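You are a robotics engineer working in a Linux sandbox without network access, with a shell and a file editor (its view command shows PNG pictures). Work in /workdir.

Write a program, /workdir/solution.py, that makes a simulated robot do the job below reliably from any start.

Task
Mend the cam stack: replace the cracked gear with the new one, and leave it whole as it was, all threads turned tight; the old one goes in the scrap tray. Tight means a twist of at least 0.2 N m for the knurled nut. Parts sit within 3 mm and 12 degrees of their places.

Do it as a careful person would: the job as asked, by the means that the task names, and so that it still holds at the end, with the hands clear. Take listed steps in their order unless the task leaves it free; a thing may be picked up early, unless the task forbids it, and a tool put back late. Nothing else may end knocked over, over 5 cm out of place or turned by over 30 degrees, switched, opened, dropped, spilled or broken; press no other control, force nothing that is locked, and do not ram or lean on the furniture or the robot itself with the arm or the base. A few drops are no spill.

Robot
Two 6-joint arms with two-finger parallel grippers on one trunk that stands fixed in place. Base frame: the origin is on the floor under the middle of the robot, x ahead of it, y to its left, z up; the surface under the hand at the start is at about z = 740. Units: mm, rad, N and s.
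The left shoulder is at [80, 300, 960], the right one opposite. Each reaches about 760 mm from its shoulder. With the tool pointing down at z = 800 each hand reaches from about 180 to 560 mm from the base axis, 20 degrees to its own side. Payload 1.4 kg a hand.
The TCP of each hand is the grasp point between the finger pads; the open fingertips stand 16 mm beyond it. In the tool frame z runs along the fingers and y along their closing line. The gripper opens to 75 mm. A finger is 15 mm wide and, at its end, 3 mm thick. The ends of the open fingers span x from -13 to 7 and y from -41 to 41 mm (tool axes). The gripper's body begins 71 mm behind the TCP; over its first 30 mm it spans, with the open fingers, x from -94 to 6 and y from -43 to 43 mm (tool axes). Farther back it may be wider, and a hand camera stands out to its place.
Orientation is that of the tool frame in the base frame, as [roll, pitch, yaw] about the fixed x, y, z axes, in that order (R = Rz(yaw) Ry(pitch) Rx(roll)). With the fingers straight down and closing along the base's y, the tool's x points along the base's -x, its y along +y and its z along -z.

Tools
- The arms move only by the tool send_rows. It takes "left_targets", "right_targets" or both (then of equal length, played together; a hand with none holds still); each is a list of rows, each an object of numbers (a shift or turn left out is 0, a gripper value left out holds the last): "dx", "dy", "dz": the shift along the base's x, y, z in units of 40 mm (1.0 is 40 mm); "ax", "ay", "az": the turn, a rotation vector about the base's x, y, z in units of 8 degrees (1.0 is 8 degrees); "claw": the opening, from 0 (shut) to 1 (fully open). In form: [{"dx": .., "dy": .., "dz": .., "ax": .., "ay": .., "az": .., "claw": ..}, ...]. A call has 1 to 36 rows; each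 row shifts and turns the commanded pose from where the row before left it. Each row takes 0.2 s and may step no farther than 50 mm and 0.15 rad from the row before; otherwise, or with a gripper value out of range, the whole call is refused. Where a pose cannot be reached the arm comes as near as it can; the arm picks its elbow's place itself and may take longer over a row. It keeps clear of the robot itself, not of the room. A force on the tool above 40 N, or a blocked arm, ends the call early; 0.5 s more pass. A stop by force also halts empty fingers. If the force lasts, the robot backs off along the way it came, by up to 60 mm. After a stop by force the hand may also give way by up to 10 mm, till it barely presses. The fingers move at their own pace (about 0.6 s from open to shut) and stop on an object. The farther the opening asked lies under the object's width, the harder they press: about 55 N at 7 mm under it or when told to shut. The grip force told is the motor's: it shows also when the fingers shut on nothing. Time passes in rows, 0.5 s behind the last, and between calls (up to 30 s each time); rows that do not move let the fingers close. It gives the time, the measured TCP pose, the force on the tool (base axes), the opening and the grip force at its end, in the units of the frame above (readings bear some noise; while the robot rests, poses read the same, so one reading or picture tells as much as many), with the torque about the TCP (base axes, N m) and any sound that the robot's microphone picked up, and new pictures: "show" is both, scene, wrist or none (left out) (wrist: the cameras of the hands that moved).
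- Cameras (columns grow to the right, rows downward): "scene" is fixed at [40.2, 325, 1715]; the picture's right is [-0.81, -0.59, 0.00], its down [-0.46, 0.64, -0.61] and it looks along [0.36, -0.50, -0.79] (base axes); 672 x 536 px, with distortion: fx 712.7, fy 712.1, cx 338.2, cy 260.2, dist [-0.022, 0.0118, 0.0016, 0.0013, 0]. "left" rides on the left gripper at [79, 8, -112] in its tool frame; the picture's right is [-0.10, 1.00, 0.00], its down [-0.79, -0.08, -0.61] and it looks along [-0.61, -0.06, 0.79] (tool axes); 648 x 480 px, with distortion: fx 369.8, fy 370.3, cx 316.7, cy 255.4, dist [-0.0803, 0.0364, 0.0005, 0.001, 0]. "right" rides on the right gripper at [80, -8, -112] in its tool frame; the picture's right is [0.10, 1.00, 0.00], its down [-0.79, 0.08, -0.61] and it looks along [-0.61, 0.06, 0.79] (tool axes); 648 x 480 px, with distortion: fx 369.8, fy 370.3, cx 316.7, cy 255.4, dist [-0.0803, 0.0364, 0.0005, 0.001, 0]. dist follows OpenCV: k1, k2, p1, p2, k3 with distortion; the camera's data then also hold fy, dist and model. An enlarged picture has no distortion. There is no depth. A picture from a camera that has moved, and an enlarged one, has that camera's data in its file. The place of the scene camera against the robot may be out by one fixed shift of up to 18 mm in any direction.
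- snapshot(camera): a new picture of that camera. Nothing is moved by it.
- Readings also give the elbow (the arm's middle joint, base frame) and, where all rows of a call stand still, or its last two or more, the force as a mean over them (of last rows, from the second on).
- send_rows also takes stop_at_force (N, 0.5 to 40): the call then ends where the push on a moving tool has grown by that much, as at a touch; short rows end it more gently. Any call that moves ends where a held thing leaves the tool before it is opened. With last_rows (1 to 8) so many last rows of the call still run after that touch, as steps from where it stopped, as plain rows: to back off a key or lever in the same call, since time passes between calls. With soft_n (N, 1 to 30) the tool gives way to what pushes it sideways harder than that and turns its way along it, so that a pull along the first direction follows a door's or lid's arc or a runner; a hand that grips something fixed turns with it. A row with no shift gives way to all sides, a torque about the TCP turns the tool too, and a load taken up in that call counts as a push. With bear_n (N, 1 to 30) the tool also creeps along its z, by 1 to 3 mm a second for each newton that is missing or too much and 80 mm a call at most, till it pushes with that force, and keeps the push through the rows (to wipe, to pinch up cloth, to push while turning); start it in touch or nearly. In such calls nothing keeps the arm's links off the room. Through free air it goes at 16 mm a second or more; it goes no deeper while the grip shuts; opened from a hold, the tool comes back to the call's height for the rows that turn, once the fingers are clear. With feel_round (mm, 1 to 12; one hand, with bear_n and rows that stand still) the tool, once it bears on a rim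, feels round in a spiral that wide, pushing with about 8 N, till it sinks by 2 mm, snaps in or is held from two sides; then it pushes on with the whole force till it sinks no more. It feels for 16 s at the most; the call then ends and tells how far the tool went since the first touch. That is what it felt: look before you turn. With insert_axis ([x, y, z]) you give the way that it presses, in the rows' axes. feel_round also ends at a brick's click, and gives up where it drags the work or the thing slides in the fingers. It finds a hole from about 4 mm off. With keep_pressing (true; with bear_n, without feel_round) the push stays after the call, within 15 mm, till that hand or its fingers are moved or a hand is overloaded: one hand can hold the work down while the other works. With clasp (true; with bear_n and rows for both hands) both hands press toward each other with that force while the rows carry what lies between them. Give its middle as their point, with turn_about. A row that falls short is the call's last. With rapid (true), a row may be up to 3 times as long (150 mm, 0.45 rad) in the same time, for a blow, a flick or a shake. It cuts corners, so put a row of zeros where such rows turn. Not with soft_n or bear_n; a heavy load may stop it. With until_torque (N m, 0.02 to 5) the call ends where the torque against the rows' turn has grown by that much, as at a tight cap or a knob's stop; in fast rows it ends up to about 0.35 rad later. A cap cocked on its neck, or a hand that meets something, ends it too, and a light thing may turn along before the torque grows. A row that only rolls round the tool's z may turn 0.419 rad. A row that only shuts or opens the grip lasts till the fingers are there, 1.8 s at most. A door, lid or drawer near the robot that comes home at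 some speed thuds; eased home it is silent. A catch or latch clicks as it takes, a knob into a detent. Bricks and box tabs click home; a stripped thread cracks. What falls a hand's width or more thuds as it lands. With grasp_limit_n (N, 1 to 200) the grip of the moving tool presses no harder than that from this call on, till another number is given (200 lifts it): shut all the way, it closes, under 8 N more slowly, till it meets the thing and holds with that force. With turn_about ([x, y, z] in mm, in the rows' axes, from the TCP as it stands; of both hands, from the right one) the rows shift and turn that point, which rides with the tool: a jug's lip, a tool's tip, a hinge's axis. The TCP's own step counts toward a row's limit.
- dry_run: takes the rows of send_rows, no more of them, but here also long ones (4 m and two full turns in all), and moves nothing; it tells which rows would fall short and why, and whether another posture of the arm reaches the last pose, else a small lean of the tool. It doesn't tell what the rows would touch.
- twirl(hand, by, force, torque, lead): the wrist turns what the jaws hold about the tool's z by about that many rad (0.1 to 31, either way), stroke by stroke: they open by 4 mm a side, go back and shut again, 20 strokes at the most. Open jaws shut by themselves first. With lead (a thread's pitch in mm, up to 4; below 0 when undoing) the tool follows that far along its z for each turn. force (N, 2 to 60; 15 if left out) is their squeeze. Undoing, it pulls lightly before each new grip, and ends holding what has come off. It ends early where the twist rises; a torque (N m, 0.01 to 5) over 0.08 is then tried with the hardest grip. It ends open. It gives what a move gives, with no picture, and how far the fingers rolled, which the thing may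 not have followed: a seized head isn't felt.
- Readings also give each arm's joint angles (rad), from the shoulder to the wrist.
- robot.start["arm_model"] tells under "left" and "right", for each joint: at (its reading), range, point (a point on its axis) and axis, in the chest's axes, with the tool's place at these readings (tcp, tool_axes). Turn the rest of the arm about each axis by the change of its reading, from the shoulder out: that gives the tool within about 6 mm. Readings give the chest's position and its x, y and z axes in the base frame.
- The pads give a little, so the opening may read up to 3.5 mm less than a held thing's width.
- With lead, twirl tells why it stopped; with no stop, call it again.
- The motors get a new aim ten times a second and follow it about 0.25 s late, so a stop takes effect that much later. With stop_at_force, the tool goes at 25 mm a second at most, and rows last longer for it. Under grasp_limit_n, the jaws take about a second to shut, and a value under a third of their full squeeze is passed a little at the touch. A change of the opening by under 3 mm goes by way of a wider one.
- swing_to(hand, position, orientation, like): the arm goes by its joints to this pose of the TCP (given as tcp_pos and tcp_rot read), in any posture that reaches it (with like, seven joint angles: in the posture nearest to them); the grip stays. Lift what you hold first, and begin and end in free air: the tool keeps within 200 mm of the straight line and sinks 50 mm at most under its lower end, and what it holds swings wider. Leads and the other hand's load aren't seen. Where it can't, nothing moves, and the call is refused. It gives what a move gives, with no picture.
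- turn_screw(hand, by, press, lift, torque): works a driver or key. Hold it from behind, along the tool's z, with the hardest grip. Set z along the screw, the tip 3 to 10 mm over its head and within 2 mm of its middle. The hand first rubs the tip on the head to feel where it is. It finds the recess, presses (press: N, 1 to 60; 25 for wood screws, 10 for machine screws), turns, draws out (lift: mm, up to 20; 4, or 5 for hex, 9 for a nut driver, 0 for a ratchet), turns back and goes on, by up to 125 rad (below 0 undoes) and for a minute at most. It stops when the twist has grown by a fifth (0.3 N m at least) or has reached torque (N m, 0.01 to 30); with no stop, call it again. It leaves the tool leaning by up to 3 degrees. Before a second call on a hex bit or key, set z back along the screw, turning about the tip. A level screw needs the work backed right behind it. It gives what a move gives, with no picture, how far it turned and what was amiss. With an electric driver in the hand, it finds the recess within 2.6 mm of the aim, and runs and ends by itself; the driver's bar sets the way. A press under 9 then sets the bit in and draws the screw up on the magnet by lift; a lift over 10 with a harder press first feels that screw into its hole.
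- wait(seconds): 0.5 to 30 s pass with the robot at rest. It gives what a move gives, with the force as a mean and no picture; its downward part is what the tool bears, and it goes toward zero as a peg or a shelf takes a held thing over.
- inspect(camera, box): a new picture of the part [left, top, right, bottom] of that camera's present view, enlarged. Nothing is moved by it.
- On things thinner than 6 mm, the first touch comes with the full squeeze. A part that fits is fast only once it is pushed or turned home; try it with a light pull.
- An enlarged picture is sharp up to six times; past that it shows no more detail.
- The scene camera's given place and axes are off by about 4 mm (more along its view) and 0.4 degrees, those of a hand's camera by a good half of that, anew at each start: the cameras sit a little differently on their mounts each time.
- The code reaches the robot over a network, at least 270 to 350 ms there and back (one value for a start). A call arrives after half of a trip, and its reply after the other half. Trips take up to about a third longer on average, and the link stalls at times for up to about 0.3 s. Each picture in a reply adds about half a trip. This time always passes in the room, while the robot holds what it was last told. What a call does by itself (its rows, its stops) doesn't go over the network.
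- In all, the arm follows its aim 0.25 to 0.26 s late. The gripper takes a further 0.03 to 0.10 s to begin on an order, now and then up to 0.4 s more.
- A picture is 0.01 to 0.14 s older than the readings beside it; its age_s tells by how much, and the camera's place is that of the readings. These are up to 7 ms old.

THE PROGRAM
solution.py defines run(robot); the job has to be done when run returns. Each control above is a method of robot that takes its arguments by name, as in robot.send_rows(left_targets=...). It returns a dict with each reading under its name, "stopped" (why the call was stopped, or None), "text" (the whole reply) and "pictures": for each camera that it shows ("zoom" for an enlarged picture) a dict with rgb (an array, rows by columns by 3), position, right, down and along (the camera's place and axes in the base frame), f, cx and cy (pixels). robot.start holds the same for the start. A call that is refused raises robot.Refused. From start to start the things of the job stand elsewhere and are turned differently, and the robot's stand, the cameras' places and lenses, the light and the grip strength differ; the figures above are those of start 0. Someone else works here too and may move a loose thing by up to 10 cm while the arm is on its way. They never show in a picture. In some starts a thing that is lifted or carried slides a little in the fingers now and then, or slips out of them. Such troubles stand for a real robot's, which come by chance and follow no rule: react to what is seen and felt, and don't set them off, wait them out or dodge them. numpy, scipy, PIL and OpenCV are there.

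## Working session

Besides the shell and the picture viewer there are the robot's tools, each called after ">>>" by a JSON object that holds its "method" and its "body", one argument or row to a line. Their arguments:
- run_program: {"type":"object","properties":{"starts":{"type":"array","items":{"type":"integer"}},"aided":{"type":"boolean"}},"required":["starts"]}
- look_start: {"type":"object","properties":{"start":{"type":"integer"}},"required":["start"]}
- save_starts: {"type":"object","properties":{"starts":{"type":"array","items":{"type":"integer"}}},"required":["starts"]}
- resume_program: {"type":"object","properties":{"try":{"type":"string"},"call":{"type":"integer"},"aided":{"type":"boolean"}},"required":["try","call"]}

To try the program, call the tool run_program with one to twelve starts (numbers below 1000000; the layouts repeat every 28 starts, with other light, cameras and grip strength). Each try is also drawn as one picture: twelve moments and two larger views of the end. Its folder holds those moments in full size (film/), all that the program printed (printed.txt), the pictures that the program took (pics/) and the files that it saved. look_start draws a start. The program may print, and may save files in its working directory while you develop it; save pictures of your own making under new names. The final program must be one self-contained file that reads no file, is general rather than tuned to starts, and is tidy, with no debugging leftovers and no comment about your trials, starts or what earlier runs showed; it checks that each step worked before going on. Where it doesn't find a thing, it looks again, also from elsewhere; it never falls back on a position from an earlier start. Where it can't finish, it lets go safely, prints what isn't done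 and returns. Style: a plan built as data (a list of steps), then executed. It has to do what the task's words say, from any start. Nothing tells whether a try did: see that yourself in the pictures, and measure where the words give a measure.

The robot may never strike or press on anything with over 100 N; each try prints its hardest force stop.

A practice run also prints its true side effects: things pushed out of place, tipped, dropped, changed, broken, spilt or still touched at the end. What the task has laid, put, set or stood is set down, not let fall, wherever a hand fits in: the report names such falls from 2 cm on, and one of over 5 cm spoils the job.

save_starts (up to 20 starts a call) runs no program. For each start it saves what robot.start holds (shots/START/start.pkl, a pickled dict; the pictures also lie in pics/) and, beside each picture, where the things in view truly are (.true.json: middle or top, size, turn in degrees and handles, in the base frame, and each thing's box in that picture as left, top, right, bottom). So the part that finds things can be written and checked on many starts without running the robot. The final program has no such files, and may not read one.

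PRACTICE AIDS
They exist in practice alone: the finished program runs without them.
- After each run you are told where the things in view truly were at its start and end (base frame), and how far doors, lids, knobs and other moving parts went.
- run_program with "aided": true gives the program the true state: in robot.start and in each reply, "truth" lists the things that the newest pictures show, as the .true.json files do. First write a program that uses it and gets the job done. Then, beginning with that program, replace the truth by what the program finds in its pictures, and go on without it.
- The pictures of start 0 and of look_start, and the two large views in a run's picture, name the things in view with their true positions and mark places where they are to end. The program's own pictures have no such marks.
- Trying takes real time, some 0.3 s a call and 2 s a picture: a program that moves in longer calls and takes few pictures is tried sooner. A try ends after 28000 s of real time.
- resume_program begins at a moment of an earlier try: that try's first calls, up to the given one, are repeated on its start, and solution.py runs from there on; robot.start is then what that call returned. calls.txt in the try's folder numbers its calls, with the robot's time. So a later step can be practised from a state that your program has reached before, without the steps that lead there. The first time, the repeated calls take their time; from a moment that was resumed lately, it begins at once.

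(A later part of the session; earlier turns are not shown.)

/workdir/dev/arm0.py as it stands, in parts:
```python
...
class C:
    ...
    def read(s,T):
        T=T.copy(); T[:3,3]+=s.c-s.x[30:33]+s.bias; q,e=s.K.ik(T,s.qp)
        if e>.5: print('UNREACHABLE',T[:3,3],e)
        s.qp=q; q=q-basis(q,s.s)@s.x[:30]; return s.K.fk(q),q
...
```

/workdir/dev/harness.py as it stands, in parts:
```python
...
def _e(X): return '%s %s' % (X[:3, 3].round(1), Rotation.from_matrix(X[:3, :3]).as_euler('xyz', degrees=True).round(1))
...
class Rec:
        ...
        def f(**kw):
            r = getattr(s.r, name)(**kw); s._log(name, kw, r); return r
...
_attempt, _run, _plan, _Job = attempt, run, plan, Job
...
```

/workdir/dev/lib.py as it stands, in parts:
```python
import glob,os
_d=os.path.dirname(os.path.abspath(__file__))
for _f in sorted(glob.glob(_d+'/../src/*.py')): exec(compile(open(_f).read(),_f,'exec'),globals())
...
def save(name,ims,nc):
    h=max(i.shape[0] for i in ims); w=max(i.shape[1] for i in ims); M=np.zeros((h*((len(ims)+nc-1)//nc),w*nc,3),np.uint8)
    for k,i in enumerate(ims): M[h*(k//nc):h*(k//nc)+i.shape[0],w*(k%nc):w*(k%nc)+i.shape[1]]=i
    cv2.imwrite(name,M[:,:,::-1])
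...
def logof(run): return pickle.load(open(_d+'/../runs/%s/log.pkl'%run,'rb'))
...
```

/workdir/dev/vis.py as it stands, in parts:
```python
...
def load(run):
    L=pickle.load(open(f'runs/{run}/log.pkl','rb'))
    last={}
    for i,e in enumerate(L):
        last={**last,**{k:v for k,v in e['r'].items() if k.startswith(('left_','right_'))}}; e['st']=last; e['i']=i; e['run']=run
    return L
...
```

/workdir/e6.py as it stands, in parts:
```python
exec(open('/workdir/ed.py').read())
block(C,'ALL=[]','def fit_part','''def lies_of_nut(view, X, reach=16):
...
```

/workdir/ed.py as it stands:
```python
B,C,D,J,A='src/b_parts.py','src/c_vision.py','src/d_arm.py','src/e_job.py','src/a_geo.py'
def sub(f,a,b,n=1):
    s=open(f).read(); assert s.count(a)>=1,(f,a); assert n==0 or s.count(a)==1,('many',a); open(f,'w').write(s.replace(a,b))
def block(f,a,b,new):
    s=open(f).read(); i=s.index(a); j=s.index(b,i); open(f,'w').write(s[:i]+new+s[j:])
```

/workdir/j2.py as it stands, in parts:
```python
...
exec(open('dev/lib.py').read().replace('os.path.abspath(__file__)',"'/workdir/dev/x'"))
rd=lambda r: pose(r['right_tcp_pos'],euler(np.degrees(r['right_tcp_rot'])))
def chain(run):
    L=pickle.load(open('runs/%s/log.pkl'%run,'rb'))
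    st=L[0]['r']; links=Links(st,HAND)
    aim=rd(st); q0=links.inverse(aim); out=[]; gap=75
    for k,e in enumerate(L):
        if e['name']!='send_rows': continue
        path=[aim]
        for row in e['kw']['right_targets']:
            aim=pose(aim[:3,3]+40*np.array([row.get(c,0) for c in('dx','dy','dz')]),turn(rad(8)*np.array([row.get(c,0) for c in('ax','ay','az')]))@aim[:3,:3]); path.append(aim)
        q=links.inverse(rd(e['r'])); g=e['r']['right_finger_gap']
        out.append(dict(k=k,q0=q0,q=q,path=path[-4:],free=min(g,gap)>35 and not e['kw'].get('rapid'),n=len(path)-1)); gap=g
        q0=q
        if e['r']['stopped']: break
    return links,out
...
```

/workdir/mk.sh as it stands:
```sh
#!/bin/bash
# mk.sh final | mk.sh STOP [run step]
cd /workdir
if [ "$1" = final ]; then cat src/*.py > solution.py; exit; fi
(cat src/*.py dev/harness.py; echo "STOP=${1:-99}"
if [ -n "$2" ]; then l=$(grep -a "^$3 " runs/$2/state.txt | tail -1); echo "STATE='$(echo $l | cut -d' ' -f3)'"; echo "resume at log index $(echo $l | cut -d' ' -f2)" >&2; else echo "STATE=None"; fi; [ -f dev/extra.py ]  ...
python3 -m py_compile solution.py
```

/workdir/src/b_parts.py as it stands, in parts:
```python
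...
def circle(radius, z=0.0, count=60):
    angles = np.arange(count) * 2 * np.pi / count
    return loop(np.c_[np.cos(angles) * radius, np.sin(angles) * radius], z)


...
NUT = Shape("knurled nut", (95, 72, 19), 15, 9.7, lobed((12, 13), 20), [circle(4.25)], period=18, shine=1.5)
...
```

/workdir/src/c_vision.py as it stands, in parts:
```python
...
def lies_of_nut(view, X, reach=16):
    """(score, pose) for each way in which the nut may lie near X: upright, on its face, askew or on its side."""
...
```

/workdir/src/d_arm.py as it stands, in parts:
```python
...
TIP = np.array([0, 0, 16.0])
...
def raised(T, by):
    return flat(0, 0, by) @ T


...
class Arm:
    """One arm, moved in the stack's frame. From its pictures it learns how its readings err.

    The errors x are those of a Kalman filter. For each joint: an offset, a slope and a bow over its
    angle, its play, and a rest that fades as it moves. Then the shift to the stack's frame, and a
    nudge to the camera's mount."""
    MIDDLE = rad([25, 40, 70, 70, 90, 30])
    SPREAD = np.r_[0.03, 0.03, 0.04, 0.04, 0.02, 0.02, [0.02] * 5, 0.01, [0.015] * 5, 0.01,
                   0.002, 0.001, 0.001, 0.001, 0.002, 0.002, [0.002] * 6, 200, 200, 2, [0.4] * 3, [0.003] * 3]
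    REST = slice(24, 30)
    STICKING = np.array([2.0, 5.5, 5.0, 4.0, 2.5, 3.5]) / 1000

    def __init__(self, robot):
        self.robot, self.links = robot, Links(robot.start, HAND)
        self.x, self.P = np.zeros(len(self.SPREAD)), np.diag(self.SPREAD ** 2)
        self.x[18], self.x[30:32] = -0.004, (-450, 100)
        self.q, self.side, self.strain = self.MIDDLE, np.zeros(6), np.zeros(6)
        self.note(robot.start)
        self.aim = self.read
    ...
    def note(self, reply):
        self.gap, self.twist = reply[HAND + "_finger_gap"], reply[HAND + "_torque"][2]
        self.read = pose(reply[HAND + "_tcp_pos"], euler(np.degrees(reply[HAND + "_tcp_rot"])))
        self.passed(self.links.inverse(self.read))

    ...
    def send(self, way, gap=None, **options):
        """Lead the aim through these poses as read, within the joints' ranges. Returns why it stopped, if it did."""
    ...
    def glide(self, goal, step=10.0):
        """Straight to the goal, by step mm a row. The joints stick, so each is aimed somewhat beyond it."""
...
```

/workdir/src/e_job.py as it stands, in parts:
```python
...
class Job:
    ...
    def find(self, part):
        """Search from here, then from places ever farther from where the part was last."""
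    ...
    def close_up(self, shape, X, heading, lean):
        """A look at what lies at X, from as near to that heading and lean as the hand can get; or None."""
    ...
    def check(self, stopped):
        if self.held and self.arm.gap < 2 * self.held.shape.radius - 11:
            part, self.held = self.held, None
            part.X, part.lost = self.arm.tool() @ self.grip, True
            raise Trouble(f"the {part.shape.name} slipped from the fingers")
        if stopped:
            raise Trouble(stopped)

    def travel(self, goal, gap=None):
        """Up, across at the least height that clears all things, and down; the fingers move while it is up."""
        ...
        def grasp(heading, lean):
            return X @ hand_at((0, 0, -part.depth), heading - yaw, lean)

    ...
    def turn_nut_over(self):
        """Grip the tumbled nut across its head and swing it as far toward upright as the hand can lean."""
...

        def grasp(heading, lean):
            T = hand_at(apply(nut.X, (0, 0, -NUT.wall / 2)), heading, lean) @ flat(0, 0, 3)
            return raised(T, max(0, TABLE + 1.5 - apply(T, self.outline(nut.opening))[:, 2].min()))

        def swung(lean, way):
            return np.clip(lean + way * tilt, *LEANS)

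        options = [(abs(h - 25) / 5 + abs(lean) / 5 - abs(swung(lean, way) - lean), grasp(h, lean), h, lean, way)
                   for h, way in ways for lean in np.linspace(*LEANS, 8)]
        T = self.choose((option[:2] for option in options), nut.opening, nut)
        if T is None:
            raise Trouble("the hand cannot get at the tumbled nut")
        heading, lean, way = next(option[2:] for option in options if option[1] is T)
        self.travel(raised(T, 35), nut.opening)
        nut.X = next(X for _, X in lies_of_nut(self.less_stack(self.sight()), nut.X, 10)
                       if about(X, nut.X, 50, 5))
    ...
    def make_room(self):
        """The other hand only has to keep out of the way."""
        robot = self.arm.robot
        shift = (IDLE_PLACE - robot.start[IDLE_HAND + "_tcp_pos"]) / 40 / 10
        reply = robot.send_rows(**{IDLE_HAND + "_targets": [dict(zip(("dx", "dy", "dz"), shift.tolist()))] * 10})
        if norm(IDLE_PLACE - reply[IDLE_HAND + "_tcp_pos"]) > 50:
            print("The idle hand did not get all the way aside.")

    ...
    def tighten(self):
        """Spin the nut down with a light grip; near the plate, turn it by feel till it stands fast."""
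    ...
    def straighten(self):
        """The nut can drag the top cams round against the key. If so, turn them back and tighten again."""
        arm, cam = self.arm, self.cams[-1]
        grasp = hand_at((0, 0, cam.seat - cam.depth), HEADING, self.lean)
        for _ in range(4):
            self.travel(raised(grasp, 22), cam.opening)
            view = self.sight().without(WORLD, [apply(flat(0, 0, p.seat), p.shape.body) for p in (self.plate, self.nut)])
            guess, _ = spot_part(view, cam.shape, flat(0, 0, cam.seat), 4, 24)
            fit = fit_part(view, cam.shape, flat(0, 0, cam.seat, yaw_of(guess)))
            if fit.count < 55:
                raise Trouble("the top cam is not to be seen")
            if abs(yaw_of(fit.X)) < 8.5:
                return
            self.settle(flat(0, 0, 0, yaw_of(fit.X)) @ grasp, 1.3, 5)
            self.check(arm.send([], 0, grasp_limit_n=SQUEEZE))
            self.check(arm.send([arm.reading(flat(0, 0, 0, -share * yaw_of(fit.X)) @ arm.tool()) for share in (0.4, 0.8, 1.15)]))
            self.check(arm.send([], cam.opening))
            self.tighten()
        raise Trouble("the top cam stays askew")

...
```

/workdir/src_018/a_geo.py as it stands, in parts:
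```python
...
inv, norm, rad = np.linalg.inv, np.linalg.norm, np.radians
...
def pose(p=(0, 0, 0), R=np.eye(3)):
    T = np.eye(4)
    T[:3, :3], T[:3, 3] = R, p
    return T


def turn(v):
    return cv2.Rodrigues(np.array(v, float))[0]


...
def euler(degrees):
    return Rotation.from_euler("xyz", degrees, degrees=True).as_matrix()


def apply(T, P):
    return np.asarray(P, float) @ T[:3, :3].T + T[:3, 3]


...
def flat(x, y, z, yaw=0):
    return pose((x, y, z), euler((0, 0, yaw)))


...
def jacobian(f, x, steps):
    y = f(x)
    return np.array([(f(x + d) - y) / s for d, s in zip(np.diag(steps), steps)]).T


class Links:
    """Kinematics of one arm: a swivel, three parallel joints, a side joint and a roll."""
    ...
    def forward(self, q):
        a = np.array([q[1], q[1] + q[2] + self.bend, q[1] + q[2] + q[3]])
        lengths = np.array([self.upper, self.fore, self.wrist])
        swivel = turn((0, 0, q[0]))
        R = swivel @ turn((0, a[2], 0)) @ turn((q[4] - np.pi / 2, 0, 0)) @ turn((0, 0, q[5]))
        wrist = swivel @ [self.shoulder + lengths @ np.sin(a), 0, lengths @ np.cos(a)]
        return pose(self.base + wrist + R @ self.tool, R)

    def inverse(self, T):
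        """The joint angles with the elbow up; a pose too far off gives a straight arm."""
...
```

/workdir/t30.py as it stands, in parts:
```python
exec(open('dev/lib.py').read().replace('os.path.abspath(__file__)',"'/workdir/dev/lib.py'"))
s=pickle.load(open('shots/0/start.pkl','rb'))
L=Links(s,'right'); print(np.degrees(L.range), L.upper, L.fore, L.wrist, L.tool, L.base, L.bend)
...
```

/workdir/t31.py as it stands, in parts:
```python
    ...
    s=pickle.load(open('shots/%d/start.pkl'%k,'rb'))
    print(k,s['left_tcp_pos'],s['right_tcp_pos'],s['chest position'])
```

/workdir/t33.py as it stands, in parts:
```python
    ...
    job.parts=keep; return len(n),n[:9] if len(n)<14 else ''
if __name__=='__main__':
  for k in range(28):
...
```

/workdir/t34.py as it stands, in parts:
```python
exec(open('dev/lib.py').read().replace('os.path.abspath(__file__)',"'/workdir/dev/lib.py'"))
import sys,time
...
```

```bash
cd /workdir; cat runs/019_start48/out.txt | cut -c1-230 | grep -v "learn base"
```

```text
  1 look
     wide nut [ -59.66 -191.01] 1.00
  2 t222 send n14   -> tip [ -50.2 -175.   797.6] h 49.8 lean 38.5 lead [-0.6 -0.5  0.8] gap 68.1 F [ 1.  0. -0.] Mz -0.02 
  3 t224 send n2 claw 75  -> tip [ -49.6 -175.2  797.6] h 49.9 lean 39.1 lead [-0.9 -0.3  0.9] gap 75.0 F [ 1.  0. -0.] Mz 0.01 
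  4 t225 send n2   -> tip [ -50.6 -176.1  797.3] h 50.2 lean 38.8 lead [-0.7 -1.8  1.6] gap 75.0 F [ 1.  1. -2.] Mz -0.06 
  5 look
     lies 0.15 tilt 90 az -45; 0.10 tilt 90 az -60; 0.07 tilt 90 az 150; 0.05 tilt 90 az 135; up 0.01 down 0.02 TRUE tilt 90 off [ 6.5  1.4 -0.2]
  6 t230 send n14   -> tip [ -23.5 -210.5  791.5] h -30.2 lean 2.4 lead [-0.7  0.1 -1.5] gap 75.0 F [-2.  0.  0.] Mz 0.02 
  7 t232 send n2   -> tip [ -25.4 -209.3  779.2] h -30.1 lean 2.0 lead [-1.6  0.5 -3.3] gap 75.0 F [ 0. -2. -1.] Mz 0.02 
  8 look
     lies 0.20 tilt 90 az -60; 0.18 tilt 90 az -45; 0.14 tilt 90 az 120; 0.13 tilt 90 az 135; up 0.07 down 0.09 TRUE tilt 90 off [-1.5  0.8 -0.2]
FOUND [ -58.2 -194.4  752.8] [45. 90.  0.]
  9 t236 send n8   -> tip [ -59.1 -192.8  788.6] h -45.1 lean 40.6 lead [-1.3  0.   1.2] gap 75.0 F [ 1.  1. -0.] Mz 0.04 
  10 t239 send n2 claw 41  -> tip [ -60.  -193.   789.9] h -45.1 lean 40.9 lead [-0.2  0.2  0.1] gap 41.9 F [-1. -0. -0.] Mz -0.01 
  11 t240 send n2   -> tip [ -59.9 -192.2  785.7] h -44.7 lean 41.1 lead [-2.6 -0.7 -3.4] gap 41.9 F [0. 0. 1.] Mz 0.01 
  12 look
     lies 0.11 tilt 47 az 135; 0.11 tilt 47 az 120; 0.11 tilt 90 az -45; 0.10 tilt 47 az 150; up 0.04 down 0.01 TRUE tilt 90 off [ 8.3 -0.5 -2. ]
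  13 t244 send n6   -> tip [ -54.1 -190.2  748.7] h -44.7 lean 41.1 lead [ 0.7  1.  -0.7] gap 41.9 F [-1. -0. -0.] Mz -0.02 
  14 t245 send n2   -> tip [ -52.9 -188.7  750.5] h -44.9 lean 40.8 lead [0.9 1.2 2.4] gap 41.9 F [ 1. -0. -2.] Mz 0.02 
  15 t247 send n2 claw 0 {'grasp_limit_n': 35} -> tip [ -50.9 -188.1  752.4] h -45.4 lean 41.1 lead [-1.1  0.6  0.6] gap 25.6 F [-1.  0. -0.] Mz 0.04 
  16 t251 send n14   -> tip [ -66.7 -126.   790.1] h -24.9 lean 32.1 lead [-1.5  0.1 -0.3] gap 25.1 F [-2.  1.  0.] Mz 0.00 
  17 t252 send n2   -> tip [ -68.3 -126.8  771.4] h -24.6 lean 33.0 lead [-0.1 -0.1 -1.1] gap 25.1 F [-2. -1.  0.] Mz -0.02 
  18 t254 send n4   -> tip [ -69.9 -127.3  749.9] h -25.2 lean 33.6 lead [-0.3 -0.4  0. ] gap 25.1 F [-2. -1.  0.] Mz 0.02 
  19 t255 send n2   -> tip [ -67.7 -127.   750.3] h -25.4 lean 33.2 lead [1.1 0.7 4.9] gap 25.1 F [ 2.  0. -2.] Mz 0.01 
  20 t257 send n2 claw 41  -> tip [ -66.8 -126.7  751.1] h -25.4 lean 32.9 lead [0.3 0.4 4.1] gap 41.2 F [ 2.  0. -0.] Mz 0.02 
  21 t259 send n4   -> tip [ -67.6 -127.1  798.4] h -24.8 lean 32.9 lead [0.3 0.1 3.8] gap 41.2 F [ 1.  0. -0.] Mz 0.00 
  22 look
       weak base 37 0.44
     wide nut [-21.04  23.22] 0.12
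  23 t262 send n8   -> tip [ -97.5 -190.3  930. ] h -15.6 lean 9.6 lead [-2.9 -0.3 -0. ] gap 41.2 F [2. 0. 1.] Mz -0.02 
  24 t263 send n2   -> tip [-100.9 -190.6  929.4] h -15.0 lean 9.8 lead [-2.   0.3  0.5] gap 41.2 F [ 1. -1.  0.] Mz -0.03 
  25 look
     wide nut [ -68.75 -125.47] 0.90
  26 t267 send n12   -> tip [ -56.9 -113.4  798.8] h 49.4 lean 38.8 lead [-3.5  1.4 -1.6] gap 41.2 F [0. 1. 1.] Mz -0.02 
  27 t268 send n2 claw 75  -> tip [ -57.7 -112.3  798. ] h 49.6 lean 38.8 lead [-2.6  0.3 -0.8] gap 75.2 F [-1. -1. -0.] Mz 0.01 
  28 t269 send n2   -> tip [ -57.3 -111.3  800.1] h 50.0 lean 39.3 lead [-3.   0.5  1.1] gap 75.2 F [ 2. -0. -1.] Mz -0.04 
  29 look
     lies 0.30 tilt 180 az 0; 0.14 tilt 0 az 0; 0.13 tilt 90 az 180; 0.12 tilt 90 az -60; up 0.14 down 0.30 TRUE tilt 180 off [5.8 1.  0.5]
  30 t275 send n14   -> tip [ -33.1 -139.3  791.8] h -29.3 lean 2.2 lead [-0.4 -1.5 -1.4] gap 75.2 F [-2.  0.  1.] Mz 0.05 
  31 t276 send n2   -> tip [ -33.4 -144.   779.3] h -30.1 lean 1.8 lead [-2.7 -1.1 -3.3] gap 75.2 F [-1.  1.  2.] Mz -0.02 
  32 look
     lies 0.24 tilt 180 az 0; 0.17 tilt 0 az 0; 0.13 tilt 90 az 150; 0.12 tilt 90 az 135; up 0.17 down 0.24 TRUE tilt 180 off [0.8 0.  0.5]
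FOUND [ -65.2 -124.   740. ] [180.   0. 180.]
  33 t280 send n7   -> tip [ -28.9 -124.5  787.3] h -0.8 lean 9.6 lead [-0.9  1.   2. ] gap 75.2 F [-2. -1.  0.] Mz 0.02 
  34 t281 send n2   -> tip [ -28.2 -121.1  770.7] h 0.3 lean 10.3 lead [-3.9 -0.2 -2.9] gap 75.2 F [0. 1. 1.] Mz -0.01 
  35 look
     lies 0.30 tilt 180 az 0; 0.18 tilt 90 az 165; 0.17 tilt 90 az 180; 0.17 tilt 90 az -165; up 0.16 down 0.30 TRUE tilt 180 off [ 0.8 -0.5  0.5]
  36 t287 send n15   -> tip [-65.3 -96.5 788.6] h 89.5 lean 21.5 lead [-1.9  1.6  1.2] gap 75.2 F [ 1.  1. -1.] Mz -0.02 
  37 t288 send n2   -> tip [-68.4 -94.4 776.9] h 90.1 lean 22.3 lead [-2.8  0.3 -2.7] gap 75.2 F [ 0. -1.  1.] Mz -0.03 
  38 look
     lies 0.37 tilt 180 az 0; 0.20 tilt 0 az 0; 0.20 tilt 90 az -45; 0.19 tilt 90 az -135; up 0.20 down 0.37 TRUE tilt 180 off [1.8 0.  0.5]
  39 t295 send n23   -> tip [ -50.3 -140.1  791.5] h -60.2 lean 33.0 lead [-2.  -0.4 -1.3] gap 75.2 F [0. 1. 0.] Mz 0.05 
  40 t296 send n2   -> tip [ -51.5 -140.2  782.3] h -60.3 lean 32.9 lead [-1.8 -1.  -2.3] gap 75.2 F [-0.  0.  0.] Mz 0.04 
  41 look
     lies 0.28 tilt 180 az 0; 0.14 tilt 0 az 0; 0.12 tilt 90 az 180; 0.11 tilt 90 az 60; up 0.14 down 0.28 TRUE tilt 180 off [-0.2  1.5  0.5]
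  42 t302 send n15   -> tip [ -62.  -120.3  790. ] h 25.5 lean 41.0 lead [-0.2 -1.1  1.6] gap 75.2 F [ 3.  1. -1.] Mz 0.00 
  43 t304 send n2 claw 41  -> tip [ -62.2 -120.8  789.8] h 25.4 lean 41.0 lead [-0.  -0.6  1.8] gap 40.9 F [ 0. -1.  0.] Mz 0.00 
  44 t305 send n2   -> tip [ -62.6 -123.   781.9] h 24.7 lean 41.0 lead [-2.6 -1.7 -2.2] gap 40.9 F [ 0. -0.  0.] Mz -0.01 
  45 look
     lies 0.24 tilt 180 az 0; 0.10 tilt 0 az 0; 0.07 tilt 47 az 60; 0.06 tilt 47 az 120; up 0.10 down 0.24 TRUE tilt 180 off [3.8 0.  0.5]
  46 t309 send n6   -> tip [ -61.6 -123.8  745.7] h 25.1 lean 40.8 lead [-1.6 -0.6 -1.3] gap 40.9 F [-0. -0.  1.] Mz -0.02 
  47 t310 send n2   -> tip [ -57.6 -122.2  747.9] h 25.1 lean 41.4 lead [-0.1 -0.  -0.1] gap 40.9 F [-1.  0.  2.] Mz 0.03 
  48 t312 send n3   -> tip [ -64.1 -124.3  744.1] h 24.9 lean 40.5 lead [-1.5 -0.6 -0.2] gap 40.9 F [-1.  0.  2.] Mz 0.02 
  49 t313 send n3   -> tip [ -57.5 -122.4  747.9] h 24.7 lean 41.4 lead [0.5 0.1 2. ] gap 40.9 F [1. 1. 1.] Mz 0.02 
  50 t315 send n2 claw 0 {'grasp_limit_n': 35} -> tip [ -56.5 -121.6  748.7] h 25.2 lean 41.6 lead [-0.7 -0.1  1.2] gap 24.2 F [-0.  0. -0.] Mz -0.02 
  51 t319 send n15   -> tip [ -66.  -127.4  788.7] h -24.1 lean 32.2 lead [-1.4  0.5  1.2] gap 24.2 F [-4. -0.  0.] Mz 0.05 
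  52 t321 send n2   -> tip [ -69.7 -126.   771. ] h -25.6 lean 33.6 lead [0. 0. 0.] gap 0.7 F [ 1. -1. -0.] Mz 0.01 stopped in row 2 (right hand): the held thing left the tool; the commanded pose is now the measured one
Traceback (most recent call last):
  File "solution.py", line 1580, in run
    if not attempt(job, *step): print('FAILED'); break
           ~~~~~~~^^^^^^^^^^^^
  File "solution.py", line 1606, in attempt
    step(*a); return True
    ~~~~^^^^
  File "solution.py", line 1603, in <lambda>
    def _plan(job): return [None and 0 or ('x%d' % k, lambda: 0) for k in range(4)] + [('probe', lambda: probe(job))]
                                                                                                         ~~~~~^^^^^
  File "solution.py", line 1601, in probe
    job.take(nut); print('TAKEN', _e(nut.X)); job.park()
    ~~~~~~~~^^^^^
  File "solution.py", line 1075, in take
    self.turn_nut_over()
    ~~~~~~~~~~~~~~~~~~^^
  File "solution.py", line 1134, in turn_nut_over
    self.travel(raised(T, 20))
    ~~~~~~~~~~~^^^^^^^^^^^^^^^
  File "solution.py", line 1029, in travel
    self.check(arm.glide(arm.true(arm.eased(goal), arm.x), 25))
    ~~~~~~~~~~^^^^^^^^^^^^^^^^^^^^^^^^^^^^^^^^^^^^^^^^^^^^^^^^^
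  File "solution.py", line 1009, in check
    raise Trouble(f"the {part.shape.name} slipped from the fingers")
<run_path>.Trouble: the knurled nut slipped from the fingers
END t 321 wall 437
```

```bash
cd /workdir; cat > t35.py <<'E'
exec(open('dev/lib.py').read().replace('os.path.abspath(__file__)',"'/workdir/dev/lib.py'"))
import sys
s=pickle.load(open('shots/0/start.pkl','rb')); K=Links(s,'right')
def series(run):
    L=logof(run); out=[]
    rd=lambda r: pose(r['right_tcp_pos'],euler(np.degrees(r['right_tcp_rot'])))
    aim=rd(L[0]['r']); q=K.inverse(aim)
    for i,e in enumerate(L[1:],1):
        if e['name']!='send_rows' or 'right_targets' not in e['kw']:
            continue
        a0=K.inverse(aim); rows=e['kw']['right_targets']
        for r in rows:
            aim=pose(aim[:3,3]+40*np.array([r.get(k,0) for k in('dx','dy','dz')]),turn(rad(8)*np.array([r.get(k,0) for k in('ax','ay','az')]))@aim[:3,:3])
        q1=K.inverse(rd(e['r']))
        if e['r']['stopped']: aim=rd(e['r'])
        out.append(dict(i=i,a0=a0,a1=K.inverse(aim),q0=q,q1=q1,claw=any('claw' in r for r in rows),n=len(rows),gap=e['r']['right_finger_gap'],p=rd(e['r'])[:3,3],stop=e['r']['stopped'])); q=q1
    return out
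if __name__=='__main__':
  for run in sorted(glob.glob('runs/018_*'))+['runs/019_start48']:
    S=series(run[5:])
    if len(S)<40: continue
    res=[[] for _ in range(6)]; same=[[] for _ in range(6)]
    for a,b in zip(S,S[1:]):
        if a['claw'] or b['claw'] or b['n']>3 or a['stop'] or b['stop'] or norm(b['q1']-b['q0'])>0.06: continue
        if np.hypot(b['p'][0]-480,b['p'][1]+110)<70 and b['gap']<55: continue
        for j in range(6):
            da,db=a['q1'][j]-a['q0'][j],b['q1'][j]-b['q0'][j]
            dl=((b['a1']-b['q1'])-(b['a0']-b['q0']))[j]*np.sign(db)
            if abs(da)>0.003 and abs(db)>0.002: (res if da*db<0 else same)[j].append(dl/2*1000)
    print(run[5:],' | '.join('%4.1f+-%.1f(%d) s %.1f+-%.1f'%(np.median(r),np.std(r),len(r),np.median(t),np.std(t)) if len(r)>1 and len(t)>1 else '-' for r,t in zip(res,same)))
E
python3 t35.py; python3 - <<'E'
import pickle
L=pickle.load(open('/workdir/runs/019_start48/log.pkl','rb'))
for k in range(44,53): print(k,[ (t['centre'],t['tilt'],t['yaw']) for t in L[k]['r']['truth'] if t['name']=='knurled nut'], L[k]['r'].get('right_grip_force'))
E
```

```text
018_start29  0.5+-1.2(8) s -0.4+-1.0 |  6.1+-2.1(16) s -1.1+-1.3 |  0.6+-2.8(28) s -0.9+-2.2 |  0.7+-1.8(26) s -1.6+-2.2 |  1.5+-0.9(17) s -1.3+-0.8 |  1.7+-1.5(18) s -1.4+-1.6
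018_start32  0.2+-0.8(4) s 0.4+-1.1 | - |  5.7+-2.3(2) s -2.2+-2.1 |  2.1+-1.1(4) s -1.7+-1.4 | - |  0.3+-0.4(4) s -1.4+-1.2
018_start33  1.3+-1.9(4) s -0.1+-1.2 |  5.3+-2.5(14) s -1.5+-0.7 |  1.7+-4.6(21) s -1.5+-2.2 |  1.8+-2.0(25) s -1.9+-3.9 |  1.7+-0.4(3) s -1.0+-0.7 |  2.5+-1.0(5) s -0.9+-1.5
018_start35 -0.1+-1.0(3) s 0.1+-1.4 | - |  1.5+-3.3(6) s -0.8+-1.3 |  0.7+-2.0(8) s -0.1+-1.3 | - |  1.5+-1.9(2) s -1.0+-1.4
018_start39  1.5+-1.0(5) s -0.6+-0.4 |  5.3+-1.6(5) s -1.1+-1.5 |  2.6+-1.9(14) s -2.2+-2.6 |  1.8+-2.1(9) s -1.4+-2.2 |  1.0+-1.0(6) s -0.9+-0.9 |  2.6+-1.6(7) s -1.5+-1.2
018_start43  1.6+-0.8(9) s -0.0+-1.0 |  4.7+-3.2(40) s -1.7+-2.9 |  1.1+-4.6(52) s -0.6+-5.3 |  0.4+-3.2(56) s -1.2+-3.9 |  1.5+-1.2(12) s -0.7+-1.4 |  2.7+-1.5(21) s -0.7+-1.8
018_start46  0.9+-1.3(16) s -0.3+-1.0 |  6.2+-2.2(18) s -1.3+-1.3 |  3.0+-2.8(53) s -1.2+-3.0 |  1.8+-2.5(70) s -1.0+-2.7 |  1.5+-1.4(24) s -0.7+-1.1 |  1.7+-1.6(38) s -1.4+-1.5
018_start48 - | - | -0.2+-2.4(5) s -1.0+-2.3 |  1.3+-2.0(5) s -1.0+-1.9 | - |  0.6+-1.2(5) s -0.4+-1.5
018_start50  1.4+-0.9(3) s 0.2+-0.7 | - |  2.6+-2.5(12) s -3.0+-2.7 |  1.8+-2.9(12) s -2.5+-3.2 |  0.7+-0.2(3) s -0.8+-0.5 |  2.9+-0.9(7) s -1.2+-0.6
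018_start55  2.4+-0.6(2) s -0.2+-0.7 |  5.7+-0.6(5) s -1.4+-1.5 |  1.4+-2.3(18) s -0.7+-3.1 |  0.7+-2.0(18) s 0.3+-2.0 |  1.7+-1.8(9) s -1.1+-0.9 |  1.7+-1.6(13) s -1.1+-2.0
019_start48 - |  6.4+-3.0(3) s -0.8+-1.1 |  2.0+-2.1(7) s -1.6+-0.1 |  2.7+-1.7(5) s -0.1+-0.7 | - | -
44 [([398.0, -204.0, 747.0], 180, -62.0)] 0.2
45 [([398.0, -204.0, 747.0], 180, -62.0)] None
46 [([398.0, -204.0, 747.0], 180, -62.0)] 0.1
47 [([398.0, -204.0, 747.0], 180, -62.0)] 0.1
48 [([398.0, -204.0, 747.0], 180, -62.0)] 0.1
49 [([398.0, -204.0, 747.0], 180, -62.0)] 0.0
50 [([399.0, -204.0, 748.0], 180, -61.0)] 31.4
51 [([397.0, -206.0, 793.0], 106, -114.0)] 31.0
52 [([359.0, -186.0, 747.0], 180, -108.0)] 0.0
```

```bash
cd /workdir; cat > t36.py <<'E'
exec(open('t35.py').read().split("if __name__")[0])
D=[]
for run in sorted(glob.glob('runs/018_*'))+['runs/019_start48']:
    S=series(run[5:])
    for z,a,b in zip(S,S[1:],S[2:]):
        if b['claw'] or b['n']>3 or a['stop'] or b['stop'] or norm(b['q1']-b['q0'])>0.08: continue
        if np.hypot(b['p'][0]-480,b['p'][1]+110)<70 and b['gap']<55: continue
        D.append(np.r_[[(a['q1']-a['q0']),(a['a1']-a['a0']),b['a1']-b['a0'],b['q1']-b['q0'],b['a0']-b['q0'],b['a1']-b['q1']]]*1000)
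D=np.array(D); print(D.shape); np.save('D.npy',D)
im=np.full((900,1500,3),255,np.uint8)
for j in range(6):
    ox,oy=250+500*(j%3),225+450*(j//3); k=8
    cv2.line(im,(ox-240,oy),(ox+240,oy),(180,)*3); cv2.line(im,(ox,oy-215),(ox,oy+215),(180,)*3); cv2.line(im,(ox-215,oy+215),(ox+215,oy-215),(180,)*3)
    for t in range(-25,26,5): cv2.circle(im,(ox+t*k,oy),2,(0,0,0),-1)
    for d in D:
        s=np.sign(d[1,j])
        if abs(d[1,j])<3: continue
        x,y=d[2,j]*s,d[3,j]*s
        if abs(x)<29 and abs(y)<26: cv2.circle(im,(int(ox+x*k),int(oy-y*k)),2,(0,0,220) if abs(d[1,j])>25 else (220,0,0),-1)
cv2.imwrite('o.png',im)
E
python3 t36.py
```

```text
(637, 6, 6)
```

View /workdir/o.png

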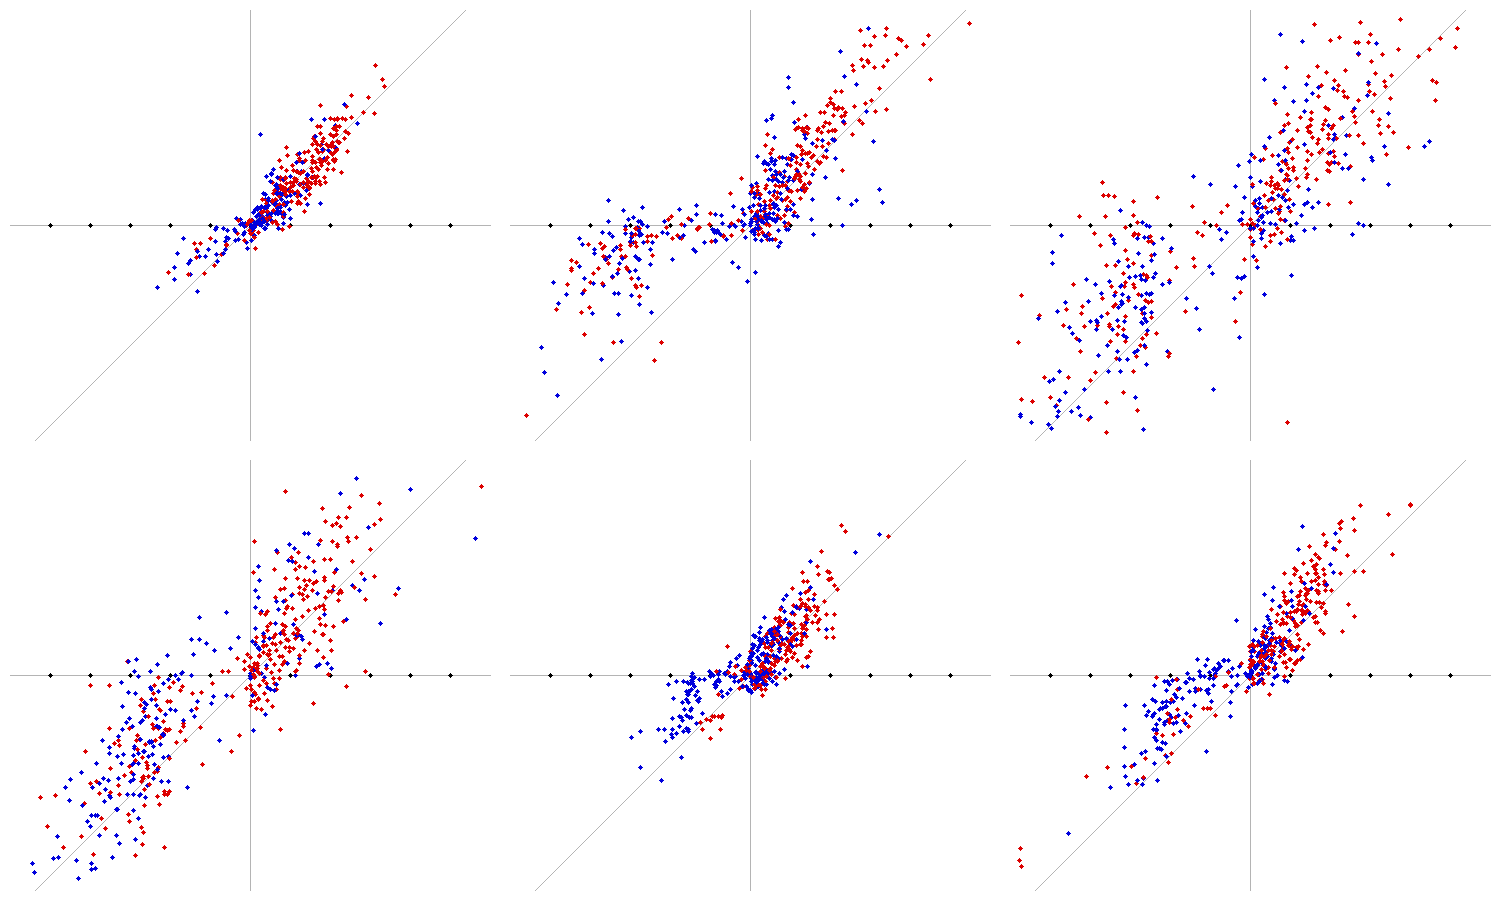

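```bash
cd /workdir; cat > t37.py <<'E'
exec(open('t35.py').read().split("if __name__")[0])
rows=[]
for ri,run in enumerate(sorted(glob.glob('runs/018_*'))+['runs/019_start48']):
    S=series(run[5:])
    for k in range(2,len(S)):
        z,a,b=S[k-2:k+1]
        if b['claw'] or b['n']>3 or a['stop'] or b['stop'] or norm(b['q1']-b['q0'])>0.08: continue
        if np.hypot(b['p'][0]-480,b['p'][1]+110)<70 and b['gap']<55: continue
        rows.append(dict(run=ri,da=(b['a1']-b['a0'])*1e3,dq=(b['q1']-b['q0'])*1e3,lead=(b['a0']-b['q0'])*1e3,pa=(a['a1']-a['a0'])*1e3,pq=(a['q1']-a['q0'])*1e3,q=b['q0'],big=norm(a['q1']-a['q0'])>0.08, n=a['n']))
G=lambda k: np.array([r[k] for r in rows])
da,dq,lead,pa,pq,q=map(G,('da','dq','lead','pa','pq','q'))
Jt=np.array([jacobian(lambda x: apply(K.forward(x),TIP),x,np.full(6,1e-4)) for x in q])/1e3
def rep(name,pred):
    e=np.einsum('nij,nj->ni',Jt,dq-pred); print(name,'joint rms',(dq-pred).std(0),'xyz rms',e.std(0),'median norm %.2f'%np.median(norm(e,axis=1)))
rep('identity',da)
def fit(name,*F,show=True):
    X=np.concatenate([*F,np.ones((len(da),1))],1); W=np.ones(len(X))
    for _ in range(4):
        Cf=np.linalg.lstsq(X*W[:,None],dq*W[:,None],rcond=None)[0]; W=1/np.sqrt(1+(norm(dq-X@Cf,axis=1)/7)**4)
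    rep(name,X@Cf)
    if show: print(Cf.T)
fit('da',da)
fit('da+lead',da,lead)
s=lambda x,w: np.clip(x/w,-1,1)
fit('all',da,lead,s(da,4),s(pq,3))
print(lead.mean(0),lead.std(0)); print(np.corrcoef((dq-da).T))
E
python3 t37.py
```

```text
identity joint rms [2.11 7.65 7.85 6.22 3.06 4.09] xyz rms [1.51 0.85 2.87] median norm 2.35
da joint rms [2.   5.78 7.37 5.77 2.79 3.68] xyz rms [1.17 0.74 1.93] median norm 1.84
[[ 0.83  0.   -0.01 -0.01 -0.01 -0.02  0.28]
 [-0.08  0.51 -0.06 -0.07  0.15 -0.21  0.34]
 [ 0.06 -0.05  0.78 -0.05 -0.12  0.12  0.52]
 [-0.05 -0.   -0.06  0.83  0.01  0.   -0.08]
 [-0.    0.02  0.01 -0.    0.7  -0.02  0.04]
 [-0.02 -0.    0.03  0.01  0.14  0.68  0.45]]
da+lead joint rms [1.77 4.66 6.6  5.28 2.15 3.33] xyz rms [0.93 0.68 1.55] median norm 1.43
[[ 0.84  0.01 -0.01 -0.   -0.03 -0.02  0.11  0.02  0.06  0.04  0.1   0.03  0.1 ]
 [ 0.08  0.54 -0.03 -0.05  0.05 -0.1  -0.35  0.5   0.21  0.11  0.17  0.1   0.8 ]
 [-0.01  0.01  0.77 -0.01 -0.08  0.1   0.43 -0.07  0.23 -0.06 -0.12 -0.1   0.88]
 [-0.07 -0.04 -0.06  0.79  0.04 -0.03 -0.16  0.08  0.1   0.39  0.    0.09 -0.24]
 [ 0.01  0.01  0.01  0.01  0.62  0.01  0.02  0.04  0.02  0.02  0.48 -0.05  0.06]
 [-0.01  0.02  0.03  0.01  0.14  0.68  0.12  0.12  0.14  0.18  0.16  0.1   0.13]]
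all joint rms [1.71 3.92 6.46 5.11 2.13 2.86] xyz rms [0.9  0.64 1.32] median norm 1.30
[[ 0.92  0.   -0.01 -0.01  0.01 -0.01  0.1  -0.    0.03  0.02  0.14  0.01 -0.87  0.17  0.18  0.12 -0.23  0.01  0.48  0.21  0.18  0.1  -0.32 -0.2   0.06]
 [ 0.11  0.72 -0.07 -0.12  0.07 -0.09 -0.22  0.29  0.1   0.12  0.17  0.09 -0.38 -2.52  0.13  1.2   0.12 -0.21  0.04  2.89 -0.57 -0.82  0.21 -0.85  0.14]
 [ 0.04 -0.03  0.91  0.   -0.1   0.02  0.33  0.01  0.25 -0.07 -0.12 -0.1  -0.19  0.38 -1.91  0.15 -0.49  0.81 -0.23 -1.23  1.14 -0.37 -0.37  0.62  0.92]
 [-0.09 -0.03 -0.06  0.88 -0.02  0.01 -0.18  0.15  0.14  0.39  0.05  0.1   0.17  0.29  0.12 -1.68  0.68 -0.33 -0.02 -0.77 -0.31  0.93 -0.13 -0.09  0.12]
 [ 0.03  0.01  0.03  0.02  0.75  0.01  0.02  0.01 -0.02 -0.01  0.48 -0.05  0.06  0.3   0.08 -0.   -1.1   0.04 -0.25  0.28  0.55  0.31  0.11  0.1  -0.02]
 [-0.03 -0.01 -0.03 -0.02  0.14  0.87  0.08  0.06  0.06  0.07  0.12  0.06  0.5   0.17  0.67  0.52 -0.92 -0.71 -0.38  0.11  0.22  0.16 -0.24  2.22 -0.03]]
[ 3.19  2.92 -5.36  1.79  0.11  0.95] [32.66 56.34 64.26 31.9  11.41 54.45]
[[ 1.    0.06  0.03  0.02  0.4   0.27]
 [ 0.06  1.   -0.4   0.13  0.02  0.07]
 [ 0.03 -0.4   1.   -0.77 -0.02 -0.03]
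 [ 0.02  0.13 -0.77  1.    0.01  0.01]
 [ 0.4   0.02 -0.02  0.01  1.    0.32]
 [ 0.27  0.07 -0.03  0.01  0.32  1.  ]]
```

```bash
cd /workdir; cat > t38.py <<'E'
exec(open('t35.py').read().split("if __name__")[0])
from scipy.optimize import least_squares
SS=[series(r[5:]) for r in sorted(glob.glob('runs/018_*'))+['runs/019_start48'] if r[-2:] not in ('36','30')]
use=[[ (not(b['claw'] or b['n']>3 or b['stop'] or norm(b['q1']-b['q0'])>0.08 or (np.hypot(b['p'][0]-480,b['p'][1]+110)<70 and b['gap']<55) or abs(b['a0']-b['q0']).max()>0.04)) for b in S] for S in SS]
Jt=np.array([jacobian(lambda x: apply(K.forward(x),TIP),b['q0'],np.full(6,1e-4)) for S,u in zip(SS,use) for b,k in zip(S,u) if k])
dq=np.array([b['q1']-b['q0'] for S,u in zip(SS,use) for b,k in zip(S,u) if k]); print(len(dq))
size=norm(np.einsum('nij,nj->ni',Jt,dq),axis=1)
def pred(st,g,c=0):
    out=[]
    for S,u in zip(SS,use):
        s=np.zeros(6)
        for b,k in zip(S,u):
            da=b['a1']-b['a0']; s1=np.clip(s+da/st,-1,1)
            if k: m=da-st*(s1-s); out.append(g*m+c*np.clip(m/0.002,-1,1))
            s=s1*(not b['stop'])
    return np.array(out)
def rep(n,p):
    e=np.einsum('nij,nj->ni',Jt,dq-p); print(n,'joint',1e3*(dq-p).std(0),'xyz',e.std(0),'median %.2f p90 %.2f'%(np.median(norm(e,axis=1)),np.percentile(norm(e,axis=1),90)))
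rep('now',pred(Arm.STICKING,1)); rep('none',pred(np.full(6,1e-6),1))
def res(x): return 1e3*(dq-pred(abs(x[:6])*1e-3,x[6:12],x[12:]*1e-3)).ravel()
r=least_squares(res,np.r_[Arm.STICKING*1e3*.7,np.ones(6),np.zeros(6)],loss='soft_l1',f_scale=3,diff_step=1e-2); print(r.x.reshape(3,6)); rep('fit',pred(abs(r.x[:6])*1e-3,r.x[6:12],r.x[12:]*1e-3))
def res(x): return 1e3*(dq-pred(abs(x[:6])*1e-3,x[6:12])).ravel()
r=least_squares(res,np.r_[Arm.STICKING*1e3*.7,np.ones(6)],loss='soft_l1',f_scale=3,diff_step=1e-2); print(r.x.reshape(2,6)); rep('fit',pred(abs(r.x[:6])*1e-3,r.x[6:12]))
rep('simple',pred(np.array([1,5,2,1.5,1.5,2.5])*1e-3,1.15))
E
python3 t38.py
```

```text
637
now joint [1.86 3.87 7.63 6.06 2.44 5.61] xyz [1.32 0.77 1.43] median 1.55 p90 3.04
none joint [2.1  7.64 7.86 6.22 3.09 6.34] xyz [1.52 0.84 2.87] median 2.35 p90 5.52
[[ 1.22  7.02  3.53  2.54  2.1   3.24]
 [ 0.96  1.04  0.96  0.91  1.02  0.87]
 [-0.24  0.98  1.81  1.68  0.07  2.22]]
fit joint [1.81 3.69 6.97 5.41 2.41 4.98] xyz [1.12 0.7  1.34] median 1.44 p90 2.74
[[1.23 6.8  2.98 1.81 2.08 2.86]
 [0.93 1.1  1.03 0.95 1.03 1.11]]
fit joint [1.81 3.74 7.06 5.5  2.41 6.02] xyz [1.14 0.71 1.35] median 1.46 p90 2.79
simple joint [2.19 4.27 7.63 6.53 2.58 6.22] xyz [1.19 0.87 1.75] median 1.79 p90 3.51
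```

```bash
cd /workdir; cat > t39.py <<'E'
exec(open('t35.py').read().split("if __name__")[0])
for run in ('018_start33','018_start43','018_start46','018_start55'):
    L=logof(run); rd=lambda r: pose(r['right_tcp_pos'],euler(np.degrees(r['right_tcp_rot'])))
    cam=lambda p: pose(p['position'],Rotation.from_matrix(np.array([p[k] for k in ("right","down","along")]).T).as_matrix())
    M=inv(rd(L[0]['r']))@cam(L[0]['r']['pictures']['right'])
    d=[]; e=[]
    for a,b in zip(L,L[1:]):
        if a['name']=='send_rows' and b['name']=='snapshot': d.append((cam(b['r']['pictures']['right'])@inv(M))[:3,3]-rd(a['r'])[:3,3])
        if a['name']==b['name']=='send_rows' and len(b['kw']['right_targets'])==2 and 'dx' not in b['kw']['right_targets'][0]: e.append(rd(b['r'])[:3,3]-rd(a['r'])[:3,3])
    print(run,len(d),np.mean(d,0),np.std(d,0),'claw',len(e),np.median(np.abs(e),0))
E
python3 t39.py
```

```text
018_start33 122 [-0.21 -0.01  0.18] [0.59 0.4  0.42] claw 57 [0.4 0.4 0.6]
018_start43 121 [-0.1   0.2  -0.02] [1.29 0.4  0.32] claw 61 [0.5 0.3 0.4]
018_start46 124 [-0.04 -0.21  0.22] [0.29 0.31 0.24] claw 56 [0.4  0.3  1.15]
018_start55 120 [-0.29  0.25  0.12] [0.31 0.28 0.21] claw 58 [0.65 0.4  0.5 ]
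```

```bash
cd /workdir; cat > e7.py <<'E'
exec(open('/workdir/ed.py').read())
sub(D,'STICKING = np.array([2.0, 5.5, 5.0, 4.0, 2.5, 3.5]) / 1000','STICKING = np.array([1.2, 6.0, 3.0, 1.8, 2.0, 2.8]) / 1000')
sub(J,'heading, lean) @ flat(0, 0, 3)','heading, lean) @ flat(0, 0, 7)')
sub(J,'options = [(abs(h - 25) / 5 + abs(lean) / 5 - abs(swung(lean, way) - lean), grasp(h, lean), h, lean, way)','options = [(abs(h - 25) / 10 + max(lean, 0) / 3 - abs(swung(lean, way) - lean), grasp(h, lean), h, lean, way)')
sub(J,'''            self.travel(raised(grasp, 22), cam.opening)''','''            self.travel(raised(grasp, 22), cam.opening)''')
sub(J,'''            self.check(arm.send([], cam.opening))
            self.tighten()''','''            self.check(arm.send([], cam.opening))
            self.check(arm.glide(raised(grasp, 45)))
            self.tighten()''')
E
python3 e7.py; cat > dev/extra.py <<'E'
def probe(job):
    arm, nut = job.arm, job.nut
    arm.note(arm.robot.start); arm.aim = arm.read
    job.held = None; nut.lost = True; nut.X = flat(-70, -177, 780)
    job.find(nut)
    print('FOUND', _e(nut.X))
    nut.X = nut.X @ flat(0, 0, -NUT.wall) @ pose(R=euler((0, 180, 0)))
    job.turn_nut_over()
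    _attempt(job, 'aside', job.set_aside, nut); print('PARKED', _e(nut.X))
    for h, l in ((0, 10), (90, 22), (-60, 33), (50, 39), (-30, 2)): lies_of_nut(job.close_up(NUT, nut.X, h, l), nut.X)
def _plan(job): return [('x%d' % k, lambda: 0) for k in range(4)] + [('probe', lambda: probe(job))]
plan = _plan
def attempt(job, name, step, *a):
    step(*a); return True
import warnings; warnings.simplefilter('ignore')
E
./mk.sh 99 018_start48 4
```

```text
resume at log index 101
```

>>> {"method": "resume_program", "body": {
  "try": "018_start48",
  "call": 108,
  "aided": true
}}

```text
start 48: the program ran to its end; ended at 241 s after 12 calls; force stops 0; side effects: none; picture: runs/020_start48/film.png
truly, at the start (base frame, mm): new gear middle [432.0, 106.0, 748.0], turned -1.0 degrees; pattern cam middle [464.0, -80.0, 795.0], turned -90.0 degrees; pattern cam middle [464.0, -81.0, 805.0], turned -90.0 degrees; pattern cam middle [464.0, -80.0, 815.0], turned -90.0 degrees; pattern cam middle [464.0, -80.0, 825.0], turned -90.0 degrees; pattern cam middle [464.0, -80.0, 835.0], turned -90.0 degrees; pattern cam middle [464.0, -81.0, 845.0], turned -90.0 degrees; pressure plate middle [464.0, -80.0, 854.0], turned -90.0 degrees; knurled nut middle [464.0, -80.0, 865.0], turned -90.0 degrees; cracked gear middle [464.0, -80.0, 782.0], turned -90.0 degrees; scrap top [348.0, -114.0, 744.0], turned -88.0 degrees; scrap tray middle [348.0, -114.0, 751.0], turned -88.0 degrees; top end bell middle [449.0, 300.0, 764.0], turned -90.0 degrees; thick washer middle [419.0, 193.0, 744.0], turned -90.0 degrees; thick washer middle [474.0, 193.0, 744.0], turned -90.0 degrees; thumb nut middle [549.0, 300.0, 747.0], turned -90.0 degrees
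truly, at the end (base frame, mm): new gear middle [432.0, 106.0, 748.0], turned -1.0 degrees; pattern cam middle [464.0, -80.0, 795.0], turned -89.0 degrees; pattern cam middle [464.0, -82.0, 805.0], turned -89.0 degrees; pattern cam middle [464.0, -80.0, 815.0], turned -89.0 degrees; pattern cam middle [464.0, -80.0, 825.0], turned -81.0 degrees; pattern cam middle [464.0, -80.0, 835.0], turned -81.0 degrees; pattern cam middle [464.0, -81.0, 845.0], turned -81.0 degrees; pressure plate middle [464.0, -80.0, 854.0], turned -78.0 degrees; knurled nut middle [402.0, -270.0, 753.0], turned -144.0 degrees; cracked gear middle [464.0, -80.0, 782.0], turned -89.0 degrees; scrap top [348.0, -114.0, 744.0], turned -88.0 degrees; scrap tray middle [348.0, -114.0, 751.0], turned -88.0 degrees; top end bell middle [449.0, 300.0, 764.0], turned -90.0 degrees; thick washer middle [419.0, 193.0, 744.0], turned -90.0 degrees; thick washer middle [474.0, 193.0, 744.0], turned -90.0 degrees; thumb nut middle [549.0, 300.0, 747.0], turned -90.0 degrees
FOUND [ -57.6 -194.4  752.8] [45. 90.  0.]
Traceback (most recent call last):
StopIteration
END t 240 wall 30
```

```bash
cd /workdir; cat runs/020_start48/out.txt | cut -c1-200 | grep -v "learn base" | sed -n '12,200p'
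```

```text
FOUND [ -57.6 -194.4  752.8] [45. 90.  0.]
  9 t236 send n8   -> tip [ -56.5 -195.1  788.9] h -44.6 lean 40.5 lead [-1.7  0.4  0.9] gap 75.0 F [ 2.  1. -1.] Mz 0.04 
  10 t239 send n2 claw 41  -> tip [ -57.7 -194.9  789.9] h -44.9 lean 40.9 lead [-0.2  0.2  0.1] gap 41.9 F [-1.  0. -0.] Mz -0.01 
  11 t240 send n2   -> tip [ -59.  -194.5  780.6] h -44.6 lean 40.7 lead [-1.2 -0.2 -1.8] gap 41.9 F [ 0. -0.  1.] Mz 0.02 
  12 look
     lies 0.14 tilt 90 az -45; 0.14 tilt 47 az 135; 0.13 tilt 47 az 120; 0.12 tilt 90 az -60; up 0.05 down 0.02 TRUE tilt 90 off [ 5.6  2.8 -0.2]
Traceback (most recent call last):
  File "solution.py", line 1581, in run
    if not attempt(job, *step): print('FAILED'); break
           ~~~~~~~^^^^^^^^^^^^
  File "solution.py", line 1603, in attempt
    step(*a); return True
    ~~~~^^^^
  File "solution.py", line 1600, in <lambda>
    def _plan(job): return [('x%d' % k, lambda: 0) for k in range(4)] + [('probe', lambda: probe(job))]
                                                                                           ~~~~~^^^^^
  File "solution.py", line 1597, in probe
    job.turn_nut_over()
    ~~~~~~~~~~~~~~~~~^^
  File "solution.py", line 1120, in turn_nut_over
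    nut.X = next(X for _, X in lies_of_nut(self.less_stack(self.sight()), nut.X, 10)
            ~~~~^^^^^^^^^^^^^^^^^^^^^^^^^^^^^^^^^^^^^^^^^^^^^^^^^^^^^^^^^^^^^^^^^^^^
StopIteration
END t 240 wall 30
```

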